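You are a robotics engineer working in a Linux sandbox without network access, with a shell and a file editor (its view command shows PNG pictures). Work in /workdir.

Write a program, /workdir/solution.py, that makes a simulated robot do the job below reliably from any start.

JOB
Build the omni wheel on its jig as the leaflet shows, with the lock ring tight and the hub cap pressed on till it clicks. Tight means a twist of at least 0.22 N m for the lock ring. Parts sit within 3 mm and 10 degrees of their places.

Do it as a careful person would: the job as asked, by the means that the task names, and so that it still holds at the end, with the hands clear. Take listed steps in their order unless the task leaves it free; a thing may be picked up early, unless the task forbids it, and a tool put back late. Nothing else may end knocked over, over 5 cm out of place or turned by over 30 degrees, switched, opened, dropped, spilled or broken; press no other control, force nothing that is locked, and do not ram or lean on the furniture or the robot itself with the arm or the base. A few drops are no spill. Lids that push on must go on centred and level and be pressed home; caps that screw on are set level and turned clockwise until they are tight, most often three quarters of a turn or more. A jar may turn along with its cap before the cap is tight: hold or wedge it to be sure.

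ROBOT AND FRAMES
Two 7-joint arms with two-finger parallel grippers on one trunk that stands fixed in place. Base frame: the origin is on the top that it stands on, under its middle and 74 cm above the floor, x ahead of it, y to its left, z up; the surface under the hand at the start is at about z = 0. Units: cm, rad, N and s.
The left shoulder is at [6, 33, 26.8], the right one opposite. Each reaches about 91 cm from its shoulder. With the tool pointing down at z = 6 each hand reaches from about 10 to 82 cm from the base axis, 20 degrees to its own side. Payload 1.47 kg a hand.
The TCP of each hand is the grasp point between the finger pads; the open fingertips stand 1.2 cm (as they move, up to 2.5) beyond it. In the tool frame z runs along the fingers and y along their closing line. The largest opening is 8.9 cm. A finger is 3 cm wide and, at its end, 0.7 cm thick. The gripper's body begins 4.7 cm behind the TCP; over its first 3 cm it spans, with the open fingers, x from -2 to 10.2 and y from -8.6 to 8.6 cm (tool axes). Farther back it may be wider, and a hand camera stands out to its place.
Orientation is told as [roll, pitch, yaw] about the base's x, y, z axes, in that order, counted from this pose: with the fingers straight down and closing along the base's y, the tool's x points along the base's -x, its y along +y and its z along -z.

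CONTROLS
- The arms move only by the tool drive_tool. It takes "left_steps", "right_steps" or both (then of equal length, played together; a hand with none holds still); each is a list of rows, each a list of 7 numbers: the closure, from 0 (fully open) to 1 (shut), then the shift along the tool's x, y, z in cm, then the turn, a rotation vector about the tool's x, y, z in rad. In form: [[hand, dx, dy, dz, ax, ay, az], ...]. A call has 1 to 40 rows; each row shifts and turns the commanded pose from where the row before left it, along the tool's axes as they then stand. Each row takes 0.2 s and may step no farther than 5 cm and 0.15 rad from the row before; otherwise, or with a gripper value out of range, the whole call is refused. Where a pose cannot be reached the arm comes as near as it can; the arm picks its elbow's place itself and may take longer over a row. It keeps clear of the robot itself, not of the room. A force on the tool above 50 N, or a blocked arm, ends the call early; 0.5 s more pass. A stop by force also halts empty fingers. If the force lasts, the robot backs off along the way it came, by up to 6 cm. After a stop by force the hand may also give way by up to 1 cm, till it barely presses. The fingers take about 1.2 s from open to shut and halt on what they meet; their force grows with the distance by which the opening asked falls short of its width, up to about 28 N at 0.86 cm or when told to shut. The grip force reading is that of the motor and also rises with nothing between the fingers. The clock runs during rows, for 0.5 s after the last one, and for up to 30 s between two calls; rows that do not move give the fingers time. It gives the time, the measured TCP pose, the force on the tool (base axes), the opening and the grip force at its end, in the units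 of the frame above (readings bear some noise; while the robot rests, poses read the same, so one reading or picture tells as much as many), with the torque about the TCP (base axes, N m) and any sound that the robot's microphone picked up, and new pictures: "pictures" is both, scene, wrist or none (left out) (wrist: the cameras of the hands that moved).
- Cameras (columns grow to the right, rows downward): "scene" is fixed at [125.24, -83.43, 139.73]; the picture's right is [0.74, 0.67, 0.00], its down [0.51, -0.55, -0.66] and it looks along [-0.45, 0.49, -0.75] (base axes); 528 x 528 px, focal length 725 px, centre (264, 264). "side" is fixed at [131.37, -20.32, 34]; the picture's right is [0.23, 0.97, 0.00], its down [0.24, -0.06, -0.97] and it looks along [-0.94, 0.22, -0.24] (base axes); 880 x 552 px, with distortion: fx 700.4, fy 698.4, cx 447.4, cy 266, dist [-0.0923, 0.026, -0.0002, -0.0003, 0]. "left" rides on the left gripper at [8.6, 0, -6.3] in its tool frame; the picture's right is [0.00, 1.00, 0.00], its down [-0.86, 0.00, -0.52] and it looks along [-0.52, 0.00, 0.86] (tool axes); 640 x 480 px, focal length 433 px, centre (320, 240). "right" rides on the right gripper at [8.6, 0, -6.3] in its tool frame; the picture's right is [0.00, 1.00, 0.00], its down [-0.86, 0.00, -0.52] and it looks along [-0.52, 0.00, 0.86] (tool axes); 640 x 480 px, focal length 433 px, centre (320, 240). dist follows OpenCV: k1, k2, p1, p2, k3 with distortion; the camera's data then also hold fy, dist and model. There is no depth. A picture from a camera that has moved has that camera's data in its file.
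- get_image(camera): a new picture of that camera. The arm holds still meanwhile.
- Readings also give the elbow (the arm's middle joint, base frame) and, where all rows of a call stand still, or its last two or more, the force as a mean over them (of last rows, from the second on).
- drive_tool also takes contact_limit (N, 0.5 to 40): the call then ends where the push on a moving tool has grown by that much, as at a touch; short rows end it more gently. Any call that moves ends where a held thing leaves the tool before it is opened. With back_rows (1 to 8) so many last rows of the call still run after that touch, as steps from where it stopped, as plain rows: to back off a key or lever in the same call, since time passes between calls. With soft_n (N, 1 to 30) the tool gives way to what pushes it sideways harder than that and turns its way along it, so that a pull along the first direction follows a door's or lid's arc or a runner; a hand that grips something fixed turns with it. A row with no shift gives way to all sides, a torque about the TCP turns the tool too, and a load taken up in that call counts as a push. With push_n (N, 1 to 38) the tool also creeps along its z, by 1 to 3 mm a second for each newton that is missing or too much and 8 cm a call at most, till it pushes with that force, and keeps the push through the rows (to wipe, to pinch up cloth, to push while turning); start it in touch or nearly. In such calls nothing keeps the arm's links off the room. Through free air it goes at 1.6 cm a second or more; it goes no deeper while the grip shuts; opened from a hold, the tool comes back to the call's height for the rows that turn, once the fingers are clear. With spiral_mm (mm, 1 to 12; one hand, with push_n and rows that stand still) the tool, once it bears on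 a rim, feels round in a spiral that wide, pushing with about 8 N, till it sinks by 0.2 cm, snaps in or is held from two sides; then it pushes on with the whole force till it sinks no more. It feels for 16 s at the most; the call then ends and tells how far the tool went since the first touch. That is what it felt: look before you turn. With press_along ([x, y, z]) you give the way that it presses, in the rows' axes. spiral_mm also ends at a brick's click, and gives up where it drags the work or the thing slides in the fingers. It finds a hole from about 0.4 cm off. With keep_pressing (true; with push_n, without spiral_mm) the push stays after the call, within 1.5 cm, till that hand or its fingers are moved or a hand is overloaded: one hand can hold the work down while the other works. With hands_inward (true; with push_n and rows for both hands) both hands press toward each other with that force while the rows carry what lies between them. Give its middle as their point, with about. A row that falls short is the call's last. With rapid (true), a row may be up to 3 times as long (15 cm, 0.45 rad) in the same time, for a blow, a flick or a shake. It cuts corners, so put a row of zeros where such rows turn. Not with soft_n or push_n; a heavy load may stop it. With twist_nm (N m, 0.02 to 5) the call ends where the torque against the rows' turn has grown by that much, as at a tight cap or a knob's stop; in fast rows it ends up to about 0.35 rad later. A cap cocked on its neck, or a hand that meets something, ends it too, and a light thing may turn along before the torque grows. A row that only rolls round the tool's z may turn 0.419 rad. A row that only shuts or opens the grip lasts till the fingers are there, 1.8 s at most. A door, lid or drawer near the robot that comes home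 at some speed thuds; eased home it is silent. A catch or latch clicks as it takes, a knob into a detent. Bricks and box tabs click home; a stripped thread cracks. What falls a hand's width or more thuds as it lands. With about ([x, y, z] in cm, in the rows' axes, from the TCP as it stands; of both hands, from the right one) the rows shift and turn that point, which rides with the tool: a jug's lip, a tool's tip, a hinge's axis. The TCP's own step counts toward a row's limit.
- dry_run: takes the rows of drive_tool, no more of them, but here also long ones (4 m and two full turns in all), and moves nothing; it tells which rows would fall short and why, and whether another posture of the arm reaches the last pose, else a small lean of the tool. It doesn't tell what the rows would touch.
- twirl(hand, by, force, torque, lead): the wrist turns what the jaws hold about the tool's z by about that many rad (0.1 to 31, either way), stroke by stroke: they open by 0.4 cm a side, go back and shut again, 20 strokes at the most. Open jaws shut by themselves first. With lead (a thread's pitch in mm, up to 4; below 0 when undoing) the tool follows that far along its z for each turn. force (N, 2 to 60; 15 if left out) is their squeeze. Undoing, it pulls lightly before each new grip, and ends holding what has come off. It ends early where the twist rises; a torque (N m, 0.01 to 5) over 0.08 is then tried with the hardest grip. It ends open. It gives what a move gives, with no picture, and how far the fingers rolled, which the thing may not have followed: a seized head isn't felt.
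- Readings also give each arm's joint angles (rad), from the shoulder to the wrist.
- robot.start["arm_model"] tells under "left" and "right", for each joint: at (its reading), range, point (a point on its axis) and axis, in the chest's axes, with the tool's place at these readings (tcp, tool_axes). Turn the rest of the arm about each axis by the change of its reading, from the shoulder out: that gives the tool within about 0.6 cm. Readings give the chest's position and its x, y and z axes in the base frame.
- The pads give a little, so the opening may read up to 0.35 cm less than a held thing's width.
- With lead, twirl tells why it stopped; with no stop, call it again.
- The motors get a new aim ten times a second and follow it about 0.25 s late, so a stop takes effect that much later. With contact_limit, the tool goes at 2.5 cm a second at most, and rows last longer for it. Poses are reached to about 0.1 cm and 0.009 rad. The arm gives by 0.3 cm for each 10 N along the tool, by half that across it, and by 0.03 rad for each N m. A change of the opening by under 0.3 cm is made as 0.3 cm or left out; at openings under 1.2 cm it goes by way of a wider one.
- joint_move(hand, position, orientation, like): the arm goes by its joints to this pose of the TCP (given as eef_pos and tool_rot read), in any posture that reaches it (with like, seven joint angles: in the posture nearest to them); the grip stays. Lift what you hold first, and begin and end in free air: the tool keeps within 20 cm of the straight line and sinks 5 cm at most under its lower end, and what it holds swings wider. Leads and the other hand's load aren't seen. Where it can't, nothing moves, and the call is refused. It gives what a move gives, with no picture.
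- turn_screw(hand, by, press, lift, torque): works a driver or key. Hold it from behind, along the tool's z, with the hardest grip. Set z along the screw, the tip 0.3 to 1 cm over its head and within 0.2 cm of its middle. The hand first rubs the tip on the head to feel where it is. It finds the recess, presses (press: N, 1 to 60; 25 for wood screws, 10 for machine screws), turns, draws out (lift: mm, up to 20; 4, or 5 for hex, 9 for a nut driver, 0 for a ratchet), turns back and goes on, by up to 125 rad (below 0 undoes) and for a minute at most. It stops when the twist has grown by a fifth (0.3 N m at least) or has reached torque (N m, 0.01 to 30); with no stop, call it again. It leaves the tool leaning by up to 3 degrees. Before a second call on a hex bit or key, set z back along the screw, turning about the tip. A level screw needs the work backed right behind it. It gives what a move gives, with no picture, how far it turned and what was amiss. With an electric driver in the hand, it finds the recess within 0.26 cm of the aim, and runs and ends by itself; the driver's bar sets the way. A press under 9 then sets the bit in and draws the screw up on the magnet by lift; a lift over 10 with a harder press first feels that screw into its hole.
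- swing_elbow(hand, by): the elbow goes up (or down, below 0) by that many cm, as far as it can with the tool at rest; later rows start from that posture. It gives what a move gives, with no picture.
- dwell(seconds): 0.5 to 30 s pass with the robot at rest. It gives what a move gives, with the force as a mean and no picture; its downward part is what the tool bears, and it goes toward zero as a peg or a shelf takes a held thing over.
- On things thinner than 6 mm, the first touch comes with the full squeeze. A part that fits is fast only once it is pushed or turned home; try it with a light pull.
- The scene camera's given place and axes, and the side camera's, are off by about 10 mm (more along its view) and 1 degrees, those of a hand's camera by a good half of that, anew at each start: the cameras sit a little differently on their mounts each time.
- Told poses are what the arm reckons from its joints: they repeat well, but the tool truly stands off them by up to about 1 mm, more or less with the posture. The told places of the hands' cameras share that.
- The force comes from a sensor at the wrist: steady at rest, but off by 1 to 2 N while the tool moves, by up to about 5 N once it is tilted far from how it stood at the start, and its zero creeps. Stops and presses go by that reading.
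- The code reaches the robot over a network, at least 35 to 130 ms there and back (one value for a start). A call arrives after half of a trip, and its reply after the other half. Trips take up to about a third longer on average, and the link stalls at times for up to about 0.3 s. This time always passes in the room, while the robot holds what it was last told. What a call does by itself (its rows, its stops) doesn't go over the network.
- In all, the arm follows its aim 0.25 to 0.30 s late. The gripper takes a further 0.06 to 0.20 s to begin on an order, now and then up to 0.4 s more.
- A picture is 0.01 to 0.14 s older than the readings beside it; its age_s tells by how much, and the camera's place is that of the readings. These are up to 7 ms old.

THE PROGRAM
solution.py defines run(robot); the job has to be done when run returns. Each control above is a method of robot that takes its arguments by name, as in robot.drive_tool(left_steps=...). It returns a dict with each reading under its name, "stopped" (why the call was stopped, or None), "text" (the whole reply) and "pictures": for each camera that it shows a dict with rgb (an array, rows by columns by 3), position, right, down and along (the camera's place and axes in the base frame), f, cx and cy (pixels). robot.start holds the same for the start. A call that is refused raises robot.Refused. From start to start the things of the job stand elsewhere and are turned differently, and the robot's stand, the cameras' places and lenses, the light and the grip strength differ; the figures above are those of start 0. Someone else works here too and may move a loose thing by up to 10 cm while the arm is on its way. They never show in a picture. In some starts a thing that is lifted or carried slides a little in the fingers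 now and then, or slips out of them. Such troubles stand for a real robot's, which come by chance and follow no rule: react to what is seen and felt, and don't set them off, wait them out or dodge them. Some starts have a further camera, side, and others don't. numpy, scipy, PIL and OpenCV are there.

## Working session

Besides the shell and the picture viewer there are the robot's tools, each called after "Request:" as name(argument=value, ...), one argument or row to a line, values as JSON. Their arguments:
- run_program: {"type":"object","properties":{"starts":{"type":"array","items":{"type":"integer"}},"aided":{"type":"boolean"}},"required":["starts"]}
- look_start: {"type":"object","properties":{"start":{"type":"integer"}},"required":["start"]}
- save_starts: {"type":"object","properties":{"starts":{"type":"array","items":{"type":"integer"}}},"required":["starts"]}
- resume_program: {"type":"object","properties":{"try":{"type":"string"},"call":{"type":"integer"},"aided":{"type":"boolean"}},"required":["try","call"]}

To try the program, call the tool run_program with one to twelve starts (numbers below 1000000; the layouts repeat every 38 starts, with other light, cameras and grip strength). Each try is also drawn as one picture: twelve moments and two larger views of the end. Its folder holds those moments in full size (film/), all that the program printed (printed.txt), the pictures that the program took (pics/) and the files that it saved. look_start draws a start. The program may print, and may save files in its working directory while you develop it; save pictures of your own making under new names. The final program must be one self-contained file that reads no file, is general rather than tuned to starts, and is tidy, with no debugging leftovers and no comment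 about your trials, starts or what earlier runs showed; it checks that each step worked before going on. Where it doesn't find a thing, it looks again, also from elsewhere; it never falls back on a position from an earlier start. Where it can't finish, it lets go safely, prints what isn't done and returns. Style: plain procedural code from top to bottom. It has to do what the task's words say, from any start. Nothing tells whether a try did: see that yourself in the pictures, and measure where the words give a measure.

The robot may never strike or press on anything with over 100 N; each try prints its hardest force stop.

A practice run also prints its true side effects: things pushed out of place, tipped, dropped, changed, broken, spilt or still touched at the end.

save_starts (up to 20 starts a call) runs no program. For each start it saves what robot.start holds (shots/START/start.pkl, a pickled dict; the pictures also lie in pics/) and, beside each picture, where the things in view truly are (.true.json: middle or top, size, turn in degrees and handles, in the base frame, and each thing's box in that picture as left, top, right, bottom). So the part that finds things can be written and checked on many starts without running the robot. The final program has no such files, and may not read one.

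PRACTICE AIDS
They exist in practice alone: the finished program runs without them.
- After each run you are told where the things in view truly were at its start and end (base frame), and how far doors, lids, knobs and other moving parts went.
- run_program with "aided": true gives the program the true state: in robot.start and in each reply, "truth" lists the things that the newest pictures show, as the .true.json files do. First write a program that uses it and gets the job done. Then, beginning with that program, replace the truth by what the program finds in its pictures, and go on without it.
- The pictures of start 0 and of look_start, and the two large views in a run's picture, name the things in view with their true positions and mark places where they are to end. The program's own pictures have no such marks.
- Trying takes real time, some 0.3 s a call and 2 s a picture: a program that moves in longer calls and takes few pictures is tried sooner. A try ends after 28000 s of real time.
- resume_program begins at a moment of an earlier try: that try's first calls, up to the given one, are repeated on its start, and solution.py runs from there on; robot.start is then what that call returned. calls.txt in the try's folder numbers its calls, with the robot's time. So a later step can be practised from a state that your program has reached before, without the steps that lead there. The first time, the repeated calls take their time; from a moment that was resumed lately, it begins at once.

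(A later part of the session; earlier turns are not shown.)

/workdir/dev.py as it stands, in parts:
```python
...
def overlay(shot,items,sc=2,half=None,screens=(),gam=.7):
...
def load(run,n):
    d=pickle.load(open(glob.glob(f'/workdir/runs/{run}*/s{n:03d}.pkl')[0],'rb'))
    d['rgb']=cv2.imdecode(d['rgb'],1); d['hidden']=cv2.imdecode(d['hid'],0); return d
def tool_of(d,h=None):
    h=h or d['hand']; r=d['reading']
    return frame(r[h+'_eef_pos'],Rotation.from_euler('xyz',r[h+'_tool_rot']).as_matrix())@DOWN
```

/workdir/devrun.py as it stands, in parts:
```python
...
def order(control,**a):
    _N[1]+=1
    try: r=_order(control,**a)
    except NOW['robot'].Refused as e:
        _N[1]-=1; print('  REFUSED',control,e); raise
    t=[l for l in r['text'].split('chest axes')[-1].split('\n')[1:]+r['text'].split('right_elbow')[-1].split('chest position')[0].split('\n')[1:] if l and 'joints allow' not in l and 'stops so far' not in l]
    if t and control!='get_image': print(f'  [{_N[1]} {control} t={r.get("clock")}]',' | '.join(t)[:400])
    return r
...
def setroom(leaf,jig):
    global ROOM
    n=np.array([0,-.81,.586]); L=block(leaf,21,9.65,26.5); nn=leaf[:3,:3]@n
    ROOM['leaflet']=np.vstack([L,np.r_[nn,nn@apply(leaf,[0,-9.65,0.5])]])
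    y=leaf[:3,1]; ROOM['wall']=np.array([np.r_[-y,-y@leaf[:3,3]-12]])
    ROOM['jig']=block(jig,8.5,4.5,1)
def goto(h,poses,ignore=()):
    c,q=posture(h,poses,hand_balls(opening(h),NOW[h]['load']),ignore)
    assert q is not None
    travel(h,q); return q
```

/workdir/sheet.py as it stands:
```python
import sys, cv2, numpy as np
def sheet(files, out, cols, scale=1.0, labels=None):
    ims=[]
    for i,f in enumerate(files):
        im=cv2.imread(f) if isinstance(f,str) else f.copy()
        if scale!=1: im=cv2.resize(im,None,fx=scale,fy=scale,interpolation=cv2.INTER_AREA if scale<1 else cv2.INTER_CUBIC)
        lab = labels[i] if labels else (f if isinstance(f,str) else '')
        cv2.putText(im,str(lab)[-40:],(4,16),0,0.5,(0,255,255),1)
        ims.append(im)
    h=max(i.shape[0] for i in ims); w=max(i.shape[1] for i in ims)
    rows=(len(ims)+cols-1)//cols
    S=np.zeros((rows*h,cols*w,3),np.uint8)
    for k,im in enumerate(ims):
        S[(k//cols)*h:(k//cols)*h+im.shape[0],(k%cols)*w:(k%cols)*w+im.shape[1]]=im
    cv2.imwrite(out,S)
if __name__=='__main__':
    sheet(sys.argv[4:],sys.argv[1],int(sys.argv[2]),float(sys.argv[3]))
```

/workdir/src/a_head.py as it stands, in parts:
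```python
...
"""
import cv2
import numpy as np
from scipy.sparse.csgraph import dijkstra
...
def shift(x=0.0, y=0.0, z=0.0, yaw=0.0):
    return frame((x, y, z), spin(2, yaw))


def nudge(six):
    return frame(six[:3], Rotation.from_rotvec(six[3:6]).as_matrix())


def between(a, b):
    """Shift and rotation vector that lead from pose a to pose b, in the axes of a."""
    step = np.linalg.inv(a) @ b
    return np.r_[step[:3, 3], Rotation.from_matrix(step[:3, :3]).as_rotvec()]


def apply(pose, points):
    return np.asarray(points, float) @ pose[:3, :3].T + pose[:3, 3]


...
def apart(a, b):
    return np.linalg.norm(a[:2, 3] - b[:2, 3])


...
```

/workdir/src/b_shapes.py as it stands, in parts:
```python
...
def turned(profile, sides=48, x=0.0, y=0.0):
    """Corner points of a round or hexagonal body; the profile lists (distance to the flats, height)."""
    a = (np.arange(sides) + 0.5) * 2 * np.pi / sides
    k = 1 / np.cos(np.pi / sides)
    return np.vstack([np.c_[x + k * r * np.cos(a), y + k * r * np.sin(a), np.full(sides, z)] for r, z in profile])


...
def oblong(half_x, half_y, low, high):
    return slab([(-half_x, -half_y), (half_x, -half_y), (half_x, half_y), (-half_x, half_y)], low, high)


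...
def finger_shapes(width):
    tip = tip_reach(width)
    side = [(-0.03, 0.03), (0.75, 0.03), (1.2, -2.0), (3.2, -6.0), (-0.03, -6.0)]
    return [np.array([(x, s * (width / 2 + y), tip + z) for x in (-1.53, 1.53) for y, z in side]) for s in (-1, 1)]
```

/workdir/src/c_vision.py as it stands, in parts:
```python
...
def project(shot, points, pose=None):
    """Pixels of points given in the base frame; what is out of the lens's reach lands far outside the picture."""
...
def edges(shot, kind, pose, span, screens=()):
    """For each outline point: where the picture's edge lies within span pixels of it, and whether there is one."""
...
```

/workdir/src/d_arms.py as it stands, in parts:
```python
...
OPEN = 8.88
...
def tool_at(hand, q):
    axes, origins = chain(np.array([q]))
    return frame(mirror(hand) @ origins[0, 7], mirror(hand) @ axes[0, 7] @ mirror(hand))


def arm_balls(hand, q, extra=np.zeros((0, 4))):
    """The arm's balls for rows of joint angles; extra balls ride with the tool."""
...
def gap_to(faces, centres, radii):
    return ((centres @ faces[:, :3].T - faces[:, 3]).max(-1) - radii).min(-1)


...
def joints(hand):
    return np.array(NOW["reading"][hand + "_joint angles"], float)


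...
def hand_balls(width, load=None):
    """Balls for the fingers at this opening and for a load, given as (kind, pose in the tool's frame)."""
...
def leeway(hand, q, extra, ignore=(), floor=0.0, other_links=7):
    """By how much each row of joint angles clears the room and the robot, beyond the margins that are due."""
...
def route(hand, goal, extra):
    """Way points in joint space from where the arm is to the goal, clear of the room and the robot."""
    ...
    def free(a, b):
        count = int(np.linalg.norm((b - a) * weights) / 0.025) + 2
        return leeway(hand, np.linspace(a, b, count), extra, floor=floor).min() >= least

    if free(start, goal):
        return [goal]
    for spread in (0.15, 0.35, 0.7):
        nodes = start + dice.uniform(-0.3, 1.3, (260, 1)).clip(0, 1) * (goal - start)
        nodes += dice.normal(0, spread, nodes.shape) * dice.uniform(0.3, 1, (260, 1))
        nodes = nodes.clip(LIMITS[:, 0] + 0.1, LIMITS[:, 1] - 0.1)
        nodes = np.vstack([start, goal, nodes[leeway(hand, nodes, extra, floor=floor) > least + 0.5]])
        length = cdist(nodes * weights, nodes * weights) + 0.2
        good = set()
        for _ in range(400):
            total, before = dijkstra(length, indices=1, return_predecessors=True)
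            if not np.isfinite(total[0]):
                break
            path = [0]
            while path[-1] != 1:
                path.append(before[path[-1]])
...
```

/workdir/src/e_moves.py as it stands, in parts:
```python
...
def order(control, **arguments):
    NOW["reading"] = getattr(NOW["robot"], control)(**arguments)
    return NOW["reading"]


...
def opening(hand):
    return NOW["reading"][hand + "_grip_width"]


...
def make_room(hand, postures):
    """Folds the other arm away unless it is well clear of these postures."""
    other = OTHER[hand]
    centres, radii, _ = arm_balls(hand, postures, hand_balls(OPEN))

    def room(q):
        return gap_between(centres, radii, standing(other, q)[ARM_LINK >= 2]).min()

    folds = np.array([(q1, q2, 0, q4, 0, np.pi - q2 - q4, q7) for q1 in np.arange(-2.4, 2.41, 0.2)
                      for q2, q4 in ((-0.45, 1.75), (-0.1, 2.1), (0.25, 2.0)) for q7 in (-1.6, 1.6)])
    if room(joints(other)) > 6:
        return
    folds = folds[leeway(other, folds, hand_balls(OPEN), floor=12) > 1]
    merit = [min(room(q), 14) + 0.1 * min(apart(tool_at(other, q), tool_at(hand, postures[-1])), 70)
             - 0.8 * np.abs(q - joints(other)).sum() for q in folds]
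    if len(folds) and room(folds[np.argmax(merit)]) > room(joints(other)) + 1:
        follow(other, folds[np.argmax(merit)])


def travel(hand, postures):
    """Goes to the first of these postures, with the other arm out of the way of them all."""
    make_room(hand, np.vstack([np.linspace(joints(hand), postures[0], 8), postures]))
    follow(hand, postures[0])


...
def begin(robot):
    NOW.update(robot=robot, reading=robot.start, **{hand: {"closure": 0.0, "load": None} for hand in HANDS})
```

Request:
run_program(
  starts=[0],
)

```text
start 0: the program crashed; ended at 0 s after 0 calls; force stops 0; side effects: none; picture: runs/005_start0/film.png
truly, at the start (base frame, cm): wheel hub middle [41.3, -13.4, 2.8], turned 65.0 degrees; grooved plate middle [24.0, -11.8, 0.5], turned -27.0 degrees; cover plate middle [18.3, 11.4, 0.7], turned -5.0 degrees; roller middle [66.2, 2.9, 2.4], turned -87.0 degrees; roller middle [74.2, 3.2, 2.4], turned 93.0 degrees; roller middle [65.9, 7.9, 2.4], turned -87.0 degrees; roller middle [73.9, 8.2, 2.4], turned 93.0 degrees; roller middle [65.7, 12.9, 2.4], turned -87.0 degrees; roller middle [73.7, 13.3, 2.4], turned -87.0 degrees; lock ring middle [32.8, 3.6, 0.6], turned 109.0 degrees; hub cap middle [71.5, -20.3, 0.8], turned -43.0 degrees; wheel leaflet middle [59.8, 34.2, 13.3], turned 0.0 degrees; roller board middle [69.9, 8.0, 0.7], turned 3.0 degrees
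truly, at the end (base frame, cm): wheel hub middle [41.3, -13.4, 2.8], turned 65.0 degrees; grooved plate middle [24.0, -11.8, 0.5], turned -27.0 degrees; cover plate middle [18.3, 11.4, 0.7], turned -5.0 degrees; roller middle [66.2, 2.9, 2.4], turned -87.0 degrees; roller middle [74.2, 3.2, 2.4], turned 93.0 degrees; roller middle [65.9, 7.9, 2.4], turned -87.0 degrees; roller middle [73.9, 8.2, 2.4], turned 93.0 degrees; roller middle [65.7, 12.9, 2.4], turned -87.0 degrees; roller middle [73.7, 13.3, 2.4], turned -87.0 degrees; lock ring middle [32.8, 3.6, 0.6], turned 109.0 degrees; hub cap middle [71.5, -20.3, 0.8], turned -43.0 degrees; wheel leaflet middle [59.8, 34.2, 13.3], turned 0.0 degrees; roller board middle [69.9, 8.0, 0.7], turned 3.0 degrees
Traceback (most recent call last):
  File "solution.py", line 10, in run
    goto(h,[T]); print(h,between(tool(h),T)); s=look(h); print('   cam',between(tool(h)@EYE,s['camera']), between(tool(h),tool_at(h,joints(h))))
    ~~~~^^^^^^^
  File "<string>", line 31, in goto
  File "/workdir/src/e_moves.py", line 80, in travel
    make_room(hand, np.vstack([np.linspace(joints(hand), postures[0], 8), postures]))
    ~~~~~~~~~^^^^^^^^^^^^^^^^^^^^^^^^^^^^^^^^^^^^^^^^^^^^^^^^^^^^^^^^^^^^^^^^^^^^^^^^
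  File "/workdir/src/e_moves.py", line 75, in make_room
    follow(other, folds[np.argmax(merit)])
    ~~~~~~^^^^^^^^^^^^^^^^^^^^^^^^^^^^^^^^
  File "/workdir/src/e_moves.py", line 45, in follow
    for point in route(hand, goal, extra):
                 ~~~~~^^^^^^^^^^^^^^^^^^^
  File "/workdir/src/d_arms.py", line 216, in route
    raise Trouble(f"no free way for the {hand} arm")
<run_path>.Trouble: no free way for the left arm
```

```bash
cd /workdir; cat > t1.py <<'E'
exec(open('/workdir/devrun.py').read())
class Rb: pass
Rb.start=pickle.load(open(f'shots/0/start.pkl','rb')); begin(Rb); setroom(shift(59.8,34.2),shift(50,6.4))
def follow(h,g):
    ex=hand_balls(8.88)
    print(h,joints(h),g,leeway(h,np.linspace(joints(h),g,12),ex,floor=6.3))
    c,r,l=arm_balls(h,np.linspace(joints(h),g,12),ex); print(gap_to(ROOM['wall'],c,r))
    print(route(h,g,ex))
goto('right',[shift(50,6.4,20,.73+np.pi-2.3)@DOWN])
E
python3 t1.py 2>&1 | tail -20
```

```text
left [ 0.421 -0.339 -0.073  2.272 -0.026  1.208 -2.782] [ 2.4   -0.1    0.     2.1    0.     1.142 -1.6  ] [-0.482 -0.252  0.455  1.586  3.07   3.997  4.274 -1.041 -5.557 -6.006 -1.945  1.962]
[-0.482 -0.252  0.455  1.586  3.07   3.997  4.274  4.691  3.953  3.176  2.51   1.962]
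Traceback (most recent call last):
  File "/workdir/t1.py", line 9, in <module>
    goto('right',[shift(50,6.4,20,.73+np.pi-2.3)@DOWN])
    ~~~~^^^^^^^^^^^^^^^^^^^^^^^^^^^^^^^^^^^^^^^^^^^^^^^
  File "<string>", line 31, in goto
  File "/workdir/src/e_moves.py", line 80, in travel
    make_room(hand, np.vstack([np.linspace(joints(hand), postures[0], 8), postures]))
    ~~~~~~~~~^^^^^^^^^^^^^^^^^^^^^^^^^^^^^^^^^^^^^^^^^^^^^^^^^^^^^^^^^^^^^^^^^^^^^^^^
  File "/workdir/src/e_moves.py", line 75, in make_room
    follow(other, folds[np.argmax(merit)])
    ~~~~~~^^^^^^^^^^^^^^^^^^^^^^^^^^^^^^^^
  File "/workdir/t1.py", line 8, in follow
    print(route(h,g,ex))
          ~~~~~^^^^^^^^
  File "/workdir/src/d_arms.py", line 216, in route
    raise Trouble(f"no free way for the {hand} arm")
Trouble: no free way for the left arm
```

```bash
cd /workdir; python3 - <<'E'
s=open('src/d_arms.py').read()
s=s.replace('''        nodes += dice.normal(0, spread, nodes.shape) * dice.uniform(0.3, 1, (260, 1))
''','''        nodes += dice.normal(0, spread, nodes.shape) * dice.uniform(0.3, 1, (260, 1))
        nodes[::3, 1], nodes[::3, 3] = dice.uniform(-0.7, 0.7, 87), dice.uniform(0.8, 2.3, 87)
        nodes[::3, 5] = np.pi - nodes[::3, 1] - nodes[::3, 3]
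''')
open('src/d_arms.py','w').write(s)
s=open('src/e_moves.py').read()
a=s.index("    folds = np.array([(q1"); b=s.index("def travel")
s=s[:a]+'''    if room(joints(other)) > 6:
        return
    folds = np.array([(q1, q2, 0, q4, 0, np.pi - q2 - q4, 1.6 * np.sign(joints(other)[6])) for q1 in np.arange(-2.4, 2.41, 0.2)
                      for q2, q4 in ((-0.45, 1.1), (-0.45, 1.75), (-0.1, 2.0), (0.2, 1.8))])
    folds = folds[leeway(other, folds, hand_balls(OPEN), floor=12) > 1]
    merit = np.array([min(room(q), 14) + 0.1 * min(apart(tool_at(other, q), tool_at(hand, postures[-1])), 70)
                      - 1.5 * np.abs(q - joints(other))[:6].sum() for q in folds])
    for q in folds[np.argsort(-merit)[:8]]:
        if room(q) > room(joints(other)) + 1:
            with contextlib.suppress(Trouble):
                return follow(other, q)


'''+s[b:]
open('src/e_moves.py','w').write(s)
s=open('src/a_head.py').read()
s=s.replace("import cv2\n","import contextlib\n\nimport cv2\n")
open('src/a_head.py','w').write(s)
s=open('devrun.py').read()
s=s.replace("-y@leaf[:3,3]-12]","-y@leaf[:3,3]-13]")
open('devrun.py','w').write(s)
E
```

```text
(no output)
```

Request:
run_program(
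  starts=[0],
)

```text
start 0: the program crashed; ended at 21 s after 4 calls; force stops 0; side effects: none; picture: runs/006_start0/film.png
truly, at the start (base frame, cm): wheel hub middle [41.3, -13.4, 2.8], turned 65.0 degrees; grooved plate middle [24.0, -11.8, 0.5], turned -27.0 degrees; cover plate middle [18.3, 11.4, 0.7], turned -5.0 degrees; roller middle [66.2, 2.9, 2.4], turned -87.0 degrees; roller middle [74.2, 3.2, 2.4], turned 93.0 degrees; roller middle [65.9, 7.9, 2.4], turned -87.0 degrees; roller middle [73.9, 8.2, 2.4], turned 93.0 degrees; roller middle [65.7, 12.9, 2.4], turned -87.0 degrees; roller middle [73.7, 13.3, 2.4], turned -87.0 degrees; lock ring middle [32.8, 3.6, 0.6], turned 109.0 degrees; hub cap middle [71.5, -20.3, 0.8], turned -43.0 degrees; wheel leaflet middle [59.8, 34.2, 13.3], turned 0.0 degrees; roller board middle [69.9, 8.0, 0.7], turned 3.0 degrees
truly, at the end (base frame, cm): wheel hub middle [41.3, -13.4, 2.8], turned 65.0 degrees; grooved plate middle [24.0, -11.8, 0.5], turned -27.0 degrees; cover plate middle [18.3, 11.4, 0.7], turned -5.0 degrees; roller middle [66.2, 2.9, 2.4], turned -87.0 degrees; roller middle [74.2, 3.2, 2.4], turned 93.0 degrees; roller middle [65.9, 7.9, 2.4], turned -87.0 degrees; roller middle [73.9, 8.2, 2.4], turned 93.0 degrees; roller middle [65.7, 12.9, 2.4], turned -87.0 degrees; roller middle [73.7, 13.3, 2.4], turned -87.0 degrees; lock ring middle [32.8, 3.6, 0.6], turned 109.0 degrees; hub cap middle [71.5, -20.3, 0.8], turned -43.0 degrees; roller board middle [69.9, 8.0, 0.7], turned 3.0 degrees; wheel leaflet middle [59.8, 34.2, 13.3], turned 0.0 degrees
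right [-0.02  -0.01   0.04   0.002 -0.003 -0.001]
Traceback (most recent call last):
  File "solution.py", line 10, in run
    goto(h,[T]); print(h,between(tool(h),T)); s=look(h); print('   cam',between(tool(h)@EYE,s['camera']), between(tool(h),tool_at(h,joints(h))))
                                                ~~~~^^^
  File "<string>", line 6, in look
  File "/workdir/src/e_moves.py", line 111, in look
    return shot_of(order("get_image", camera=name), name)
  File "/workdir/src/e_moves.py", line 94, in shot_of
    balls = [MAST_BALLS, *(standing(hand, links=5 if hand == name else 7) for hand in HANDS)]
            ^^^^^^^^^^^^^^^^^^^^^^^^^^^^^^^^^^^^^^^^^^^^^^^^^^^^^^^^^^^^^^^^^^^^^^^^^^^^^^^^^
  File "/workdir/src/e_moves.py", line 94, in <genexpr>
    balls = [MAST_BALLS, *(standing(hand, links=5 if hand == name else 7) for hand in HANDS)]
                           ~~~~~~~~^^^^^^^^^^^^^^^^^^^^^^^^^^^^^^^^^^^^^^
  File "/workdir/src/d_arms.py", line 124, in standing
    centres, radii, link = arm_balls(hand, joints(hand) if q is None else q)
                                           ~~~~~~^^^^^^
  File "/workdir/src/d_arms.py", line 120, in joints
    return np.array(NOW["reading"][hand + "_joint angles"], float)
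                    ~~~~~~~~~~~~~~^^^^^^^^^^^^^^^^^^^^^^^^
KeyError: 'left_joint angles'
```

```bash
cd /workdir; python3 - <<'E'
s=open('src/e_moves.py').read()
s=s.replace('''    NOW["reading"] = getattr(NOW["robot"], control)(**arguments)
    return NOW["reading"]''','''    reply = getattr(NOW["robot"], control)(**arguments)
    NOW["reading"] = {**NOW["reading"], **reply}
    return reply''')
open('src/e_moves.py','w').write(s)
s=open('devrun.py').read()
s=s.replace("    t=[l for l","    if _N[0]==0 and control=='get_image': print(r.keys(),r['text'])\n    t=[l for l")
open('devrun.py','w').write(s)
E
```

```text
(no output)
```

Request:
run_program(
  starts=[0],
)

```text
start 0: the program crashed; ended at 107 s after 73 calls; force stops 0; side effects: none; picture: runs/007_start0/film.png
truly, at the start (base frame, cm): wheel hub middle [41.3, -13.4, 2.8], turned 65.0 degrees; grooved plate middle [24.0, -11.8, 0.5], turned -27.0 degrees; cover plate middle [18.3, 11.4, 0.7], turned -5.0 degrees; roller middle [66.2, 2.9, 2.4], turned -87.0 degrees; roller middle [74.2, 3.2, 2.4], turned 93.0 degrees; roller middle [65.9, 7.9, 2.4], turned -87.0 degrees; roller middle [73.9, 8.2, 2.4], turned 93.0 degrees; roller middle [65.7, 12.9, 2.4], turned -87.0 degrees; roller middle [73.7, 13.3, 2.4], turned -87.0 degrees; lock ring middle [32.8, 3.6, 0.6], turned 109.0 degrees; hub cap middle [71.5, -20.3, 0.8], turned -43.0 degrees; wheel leaflet middle [59.8, 34.2, 13.3], turned 0.0 degrees; roller board middle [69.9, 8.0, 0.7], turned 3.0 degrees
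truly, at the end (base frame, cm): wheel hub middle [41.3, -13.4, 2.8], turned 65.0 degrees; grooved plate middle [24.0, -11.8, 0.5], turned -27.0 degrees; cover plate middle [18.3, 11.4, 0.7], turned -5.0 degrees; roller middle [66.2, 2.9, 2.4], turned -87.0 degrees; roller middle [74.2, 3.2, 2.4], turned 93.0 degrees; roller middle [65.9, 7.9, 2.4], turned -87.0 degrees; roller middle [73.9, 8.2, 2.4], turned 93.0 degrees; roller middle [65.7, 12.9, 2.4], turned -87.0 degrees; roller middle [73.7, 13.3, 2.4], turned -87.0 degrees; lock ring middle [32.8, 3.6, 0.6], turned 109.0 degrees; hub cap middle [71.5, -20.3, 0.8], turned -43.0 degrees; wheel leaflet middle [59.8, 34.2, 13.3], turned 0.0 degrees
1  0.002 -0.     0.001]
left [-0.048  0.03   0.    -0.003  0.002 -0.002]
   cam [-0.011  0.033  0.023 -0.001  0.001  0.   ] [-0.089 -0.024  0.068 -0.    -0.001 -0.002]
left [ 0.038  0.012 -0.04  -0.003  0.002 -0.002]
   cam [ 0.047  0.     0.015  0.     0.001 -0.001] [-0.039  0.061 -0.036  0.    -0.    -0.002]
  [55 drive_tool t=92.7] stopped in row 12 (left hand): the arm was blocked; the commanded pose is now the measured one | the left forearm leant on something, up to 39 N
left [-0.016  0.222 -8.67   0.006  0.005  1.638]
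  [57 drive_tool t=93.7] hardest press of base, trunk or arm so far: 46 N | stopped in row 2 (left hand): the arm was blocked; the commanded pose is now the measured one | the left forearm leant on something, up to 60 N
left [0.34  6.449 6.625 0.016 0.001 1.586]
  [59 drive_tool t=94.8] hardest press of base, trunk or arm so far: 46 N | stopped in row 3 (left hand): the arm was blocked; the commanded pose is now the measured one | the left upper arm leant on something, up to 74 N
left [-0.196 -5.072  5.855  0.01  -0.003  1.493]
  [61 drive_tool t=95.7] hardest press of base, trunk or arm so far: 46 N | stopped in row 1 (left hand): the arm was blocked (upper arm on something outside); the commanded pose is now the measured one | the left upper arm leant on something, up to 44 N
  [62 drive_tool t=97.1] hardest press of base, trunk or arm so far: 46 N | the left upper arm leant on something, up to 18 N
7 7.0 97.1
  [64 drive_tool t=98.6] hardest press of base, trunk or arm so far: 46 N | the left upper arm leant on something, up to 15 N
4.6 4.61 98.6
  [66 drive_tool t=100.1] hardest press of base, trunk or arm so far: 46 N | the left upper arm leant on something, up to 8 N
2.7 2.67 100.1
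  [68 drive_tool t=101.5] hardest press of base, trunk or arm so far: 46 N | the left upper arm leant on something, up to 5 N
0 0.0 101.5
  [70 drive_tool t=103.8] hardest press of base, trunk or arm so far: 46 N
8.88 8.83 103.8
  [72 joint_move t=105.7] hardest press of base, trunk or arm so far: 46 N
  [73 joint_move t=107.4] hardest press of base, trunk or arm so far: 46 N
Traceback (most recent call last):
  File "solution.py", line 19, in run
    goto('left',[T])
    ~~~~^^^^^^^^^^^^
  File "<string>", line 31, in goto
AssertionError
```

```bash
cd /workdir; head -c 5000 runs/007*/printed.txt
```

```text
right [-0.01  -0.01  -0.    -0.001 -0.005  0.002]
dict_keys(['stopped', 'text', 'taken', 'pictures']) taken
   cam [ 0.011 -0.053  0.007 -0.002  0.001 -0.001] [ 0.023 -0.057  0.013  0.001 -0.     0.001]
right [-0.01   0.001 -0.02   0.002  0.002  0.003]
   cam [-0.001 -0.043  0.059 -0.001 -0.     0.001] [ 0.013  0.003  0.035 -0.    -0.     0.001]
right [-0.02   0.011 -0.04   0.002  0.002  0.001]
   cam [-0.004 -0.034  0.029 -0.    -0.001 -0.   ] [-0.053  0.059 -0.055 -0.001  0.001  0.003]
right [ 0.02  -0.002 -0.03   0.002  0.    -0.   ]
   cam [-0.012 -0.042  0.009  0.     0.001 -0.   ] [-0.026  0.041 -0.07  -0.    -0.002 -0.001]
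right [ 0.07  -0.008  0.03   0.002  0.    -0.   ]
   cam [-0.013 -0.066  0.03   0.001 -0.001 -0.001] [-0.015  0.026 -0.085  0.    -0.001 -0.001]
right [ 0.01  -0.    -0.03   0.002 -0.     0.003]
   cam [ 0.003 -0.045  0.043 -0.001 -0.    -0.001] [-0.012 -0.015  0.047 -0.    -0.001  0.001]
right [-0.011 -0.019 -0.02   0.002 -0.002 -0.004]
   cam [-0.01  -0.036  0.033 -0.002  0.001 -0.001] [-0.064 -0.057 -0.015 -0.001 -0.001 -0.004]
right [ 0.01  -0.02   0.     0.    -0.002 -0.001]
   cam [ 0.002 -0.037  0.056 -0.001  0.001  0.001] [-0.056  0.047 -0.004  0.    -0.    -0.002]
  [19 drive_tool t=39.7] right hand out of reach, approached as far as the arm can: row 12 (row 12: joint 7 at its end (1 is at the shoulder); short by 0.7 cm and 0.122 rad)
right [ 0.055  0.058 -8.33   0.002 -0.005  1.569]
  [21 drive_tool t=41.4] right hand out of reach, approached as far as the arm can: row 1 (row 1: joint 7 at its end (1 is at the shoulder); short by 0.6 cm and 0.122 rad)
right [-0.037  5.832  6.589  0.002 -0.005  1.56 ]
  [23 drive_tool t=42.3] right hand out of reach, approached as far as the arm can: row 1 (row 1: joint 7 at its end (1 is at the shoulder); short by 0.7 cm and 0.14 rad)
right [-0.164 -6.146  6.519  0.002 -0.005  1.56 ]
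  [25 drive_tool t=43.1] right hand out of reach, approached as far as the arm can: row 1 (row 1: joint 7 at its end (1 is at the shoulder); short by 1.5 cm and 0.122 rad)
7 7.0 44.6
4.6 4.61 46.0
2.7 2.67 47.5
0 0.0 49.2
8.88 8.88 51.5
left [ 0.038 -0.019  0.08  -0.002  0.002  0.002]
   cam [ 0.021  0.025 -0.005  0.001  0.001 -0.   ] [ 0.035 -0.07  -0.07   0.001 -0.001  0.001]
left [ 0.008  0.053  0.06   0.     0.    -0.003]
   cam [-0.047  0.     0.012 -0.002  0.001 -0.001] [ 0.011 -0.058 -0.049  0.001  0.001 -0.002]
left [-0.01  -0.003 -0.02   0.     0.002  0.004]
   cam [-0.023 -0.047 -0.025 -0.001  0.    -0.001] [-0.068  0.051  0.056  0.001 -0.002  0.   ]
left [-0.018 -0.014 -0.01  -0.     0.002 -0.004]
   cam [ 0.009 -0.024 -0.023 -0.     0.001 -0.002] [ 0.032  0.043 -0.008 -0.001 -0.    -0.002]
left [ 0.012 -0.008  0.05  -0.     0.002 -0.002]
   cam [-0.016 -0.076 -0.031  0.001 -0.    -0.001] [-0.041  0.016 -0.051 -0.001 -0.001 -0.001]
left [-0.01  -0.003 -0.02  -0.     0.004 -0.   ]
   cam [-0.036 -0.001 -0.006  0.    -0.001 -0.001] [-0.056 -0.043  0.071  0.002 -0.     0.001]
left [-0.048  0.03   0.    -0.003  0.002 -0.002]
   cam [-0.011  0.033  0.023 -0.001  0.001  0.   ] [-0.089 -0.024  0.068 -0.    -0.001 -0.002]
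left [ 0.038  0.012 -0.04  -0.003  0.002 -0.002]
   cam [ 0.047  0.     0.015  0.     0.001 -0.001] [-0.039  0.061 -0.036  0.    -0.    -0.002]
  [55 drive_tool t=92.7] stopped in row 12 (left hand): the arm was blocked; the commanded pose is now the measured one | the left forearm leant on something, up to 39 N
left [-0.016  0.222 -8.67   0.006  0.005  1.638]
  [57 drive_tool t=93.7] hardest press of base, trunk or arm so far: 46 N | stopped in row 2 (left hand): the arm was blocked; the commanded pose is now the measured one | the left forearm leant on something, up to 60 N
left [0.34  6.449 6.625 0.016 0.001 1.586]
  [59 drive_tool t=94.8] hardest press of base, trunk or arm so far: 46 N | stopped in row 3 (left hand): the arm was blocked; the commanded pose is now the measured one | the left upper arm leant on something, up to 74 N
left [-0.196 -5.072  5.855  0.01  -0.003  1.493]
  [61 drive_tool t=95.7] hardest press of base, trunk or arm so far: 46 N | stopped in row 1 (left hand): the arm was blocked (upper arm on something outside); the commanded pose is now the measured one | the left upper arm leant on something, up to 44 N
  [62 drive_tool t=97.1] hardest press of base, trunk or arm so far: 46 N | the left upper arm leant on something, up to 18 N
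7 7.0 97.1
  [64 drive_tool t=98.6] hardest press of base, trunk or arm so far: 46 N | the left upper arm leant on something, up to 15 N
4.6 4.61 98.6
  [66 drive_tool t=100.1] hardest press of base, trunk or arm so far: 46 N | the left upper arm leant on something, up to 8 N
2.7 2.67 100.1
  [68 drive_tool t=101.5] hardest press of base, trunk or arm so far: 46 N | the left upper arm leant on something, up to 5 N
0 0.0 101.5
  [70 drive_tool t=103.8] hardest press of base, trunk or arm so far: 46 N
8.88 8.83 103.8
  [72 joint_move t=105.7] hardest press of base, trunk or arm so far: 4
```

```bash
cd /workdir; cat > t2.py <<'E'
from dev import *
from scipy.optimize import least_squares
def jig(d):
    hx,hy,zp,sx,sy,sr,zs,rb=d
    return [turned([(sr, zp), (sr*.6, zp + 0.17)], 24, x, y) for x in (-sx,sx) for y in (-sy,sy)]+[turned([(rb, zs)]), oblong(hx,hy,0,zp)]
for h,ids in (('right',range(1,9)),('left',range(17,25))):
 shots=[load('007',i) for i in ids]; MOUNT[h]=np.zeros(6); SHAPES['jig']=jig([8.5,4.5,.8,7.45,3.45,.43,2.3,2.03])
 P,q=fit(shots,'jig',shift(50,6.4),[1,1,.3,.01,.01,.1],spans=(20,14,8,5,3,2.5),mount=True); print(h,between(np.eye(4),P),q,MOUNT[h]); m0=MOUNT[h].copy(); v0=between(np.eye(4),P)
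 for sub in ([0,1,2,3],[4,5,6,7],[0,2,5,7]):
    MOUNT[h]=np.zeros(6); P,q=fit([shots[i] for i in sub],'jig',shift(50,6.4),[1,1,.3,.01,.01,.1],spans=(20,14,8,5,3,2.5),mount=True); print('  ',sub,between(np.eye(4),P),q,MOUNT[h])
 for freef in (0,1):
  d=np.array([8.5,4.5,.8,7.45,3.45,.43,2.3,2.03]); v=np.r_[v0,m0,0,d]
  for span in (4,3,2.5,2.5):
    SHAPES['jig']=jig(v[13:]); MOUNT[h]=v[6:12]; P=nudge(v[:6])
    for s in shots: s['focal']=np.array([433.1,433.1])*(1+v[12])
    E=[edges(s,'jig',P,span) for s in shots]; d0=v[13:].copy()
    def morph(p,d):
        p=p.copy(); hx,hy,zp,sx,sy,sr,zs,rb=d/d0
        pl=(np.abs(p[:,0])>d0[0]-.01)|(np.abs(p[:,1])>d0[1]-.01); bo=p[:,2]>1.5; sc=~pl&~bo
        p[pl]*=[hx,hy,zp]; p[bo]*=[rb,rb,zs]
        c=np.sign(p[sc,:2])*d0[3:5]; p[sc,:2]=(p[sc,:2]-c)*sr+c*[sx,sy]; p[sc,2]+=d[2]-d0[2]
        return p
    def res(v):
        o=[]
        for s,(p,n,t,f) in zip(shots,E):
            s['focal']=np.array([433.1,433.1])*(1+v[12]*freef)
            o.append(((project(s,apply(nudge(v[:6]),morph(p,v[13:])),s['camera']@nudge(v[6:12]))-t)*n).sum(1)[f])
        return np.concatenate(o+[[v[12]*(1 if freef else 1000),v[2]*30]])
    r=least_squares(res,v,loss='cauchy',f_scale=.5); v=r.x
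  print(v[:6],v[6:12],round(v[12],4),v[13:],round(np.median(np.abs(r.fun)),3),round(r.cost))
 for s in shots: s['focal']=np.array([433.1,433.1])
 if h=='right':
    MOUNT[h]=m0; ims=[overlay(shots[i],[('jig',nudge(v0))],1.5) for i in (5,6)]
for i in (12,14,30,31):
    s=load('007',i); im=overlay(s,[],1.5,gam=.5); T=tool_of(s); MOUNT[s['hand']]=MOUNT[s['hand']]
    for f in finger_shapes(s['reading'][s['hand']+'_grip_width']):
        uv=(project(s,apply(T,f))+.5)*1.5-.5; cv2.polylines(im,[cv2.convexHull((uv*16).astype(np.int32))],True,(0,255,255),1,cv2.LINE_AA,4)
    ims.append(im[360:])
cv2.imwrite('/tmp/a.png',np.vstack([np.hstack(ims[k:k+2]) for k in (0,2,4)]))
E
python3 t2.py
```

```text
right [49.994  6.464 -0.166 -0.003  0.001  0.003] 0.8721020092735703 [-0.173 -0.088 -0.441 -0.007 -0.002  0.003]
   [0, 1, 2, 3] [50.004  6.461 -0.128  0.001  0.003 -0.001] 0.9078838174273859 [-0.11  -0.131 -0.552 -0.01  -0.005  0.005]
   [4, 5, 6, 7] [49.991  6.467 -0.096 -0.003 -0.     0.   ] 0.8619942196531792 [-0.13  -0.08  -0.478 -0.008 -0.005  0.005]
   [0, 2, 5, 7] [49.998  6.441 -0.102 -0.005  0.003  0.007] 0.7858672376873662 [-0.214 -0.071 -0.502 -0.007 -0.     0.   ]
[49.993  6.466 -0.001 -0.002  0.     0.012] [-0.271  0.055 -0.716 -0.009  0.003 -0.005] -0.0 [8.444 4.446 1.099 7.466 3.425 0.43  2.516 2.043] 0.298 189
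[49.995  6.465 -0.    -0.002  0.001 -0.005] [-0.116  0.034 -0.657 -0.01  -0.006  0.01 ] -0.0057 [8.468 4.456 1.1   7.479 3.43  0.43  2.518 2.048] 0.297 185
left [50.032  6.575  0.085 -0.002  0.002  0.008] 0.804108025865348 [ 0.298 -0.156  0.628  0.005 -0.003 -0.021]
   [0, 1, 2, 3] [50.042  6.577  0.129  0.003  0.005 -0.003] 0.8878887070376432 [ 0.365 -0.307  0.473 -0.002 -0.008 -0.011]
   [4, 5, 6, 7] [50.032  6.58   0.143 -0.002  0.002  0.002] 0.7797576621525303 [ 0.308 -0.188  0.611  0.001 -0.004 -0.016]
   [0, 2, 5, 7] [50.039  6.574  0.155 -0.002  0.    -0.005] 0.9220452640402347 [ 0.399 -0.141  0.578  0.004 -0.01  -0.01 ]
[50.005  6.578 -0.     0.001  0.001  0.213] [-1.399 -0.195  1.09   0.004  0.102 -0.198] -0.0 [8.457 4.453 0.575 7.496 3.41  0.416 2.128 2.029] 0.273 228
[50.018  6.577 -0.     0.     0.001  0.123] [-0.656 -0.3    1.098  0.003  0.056 -0.12 ] -0.0088 [8.48  4.464 0.636 7.502 3.432 0.418 2.155 2.038] 0.286 223
```

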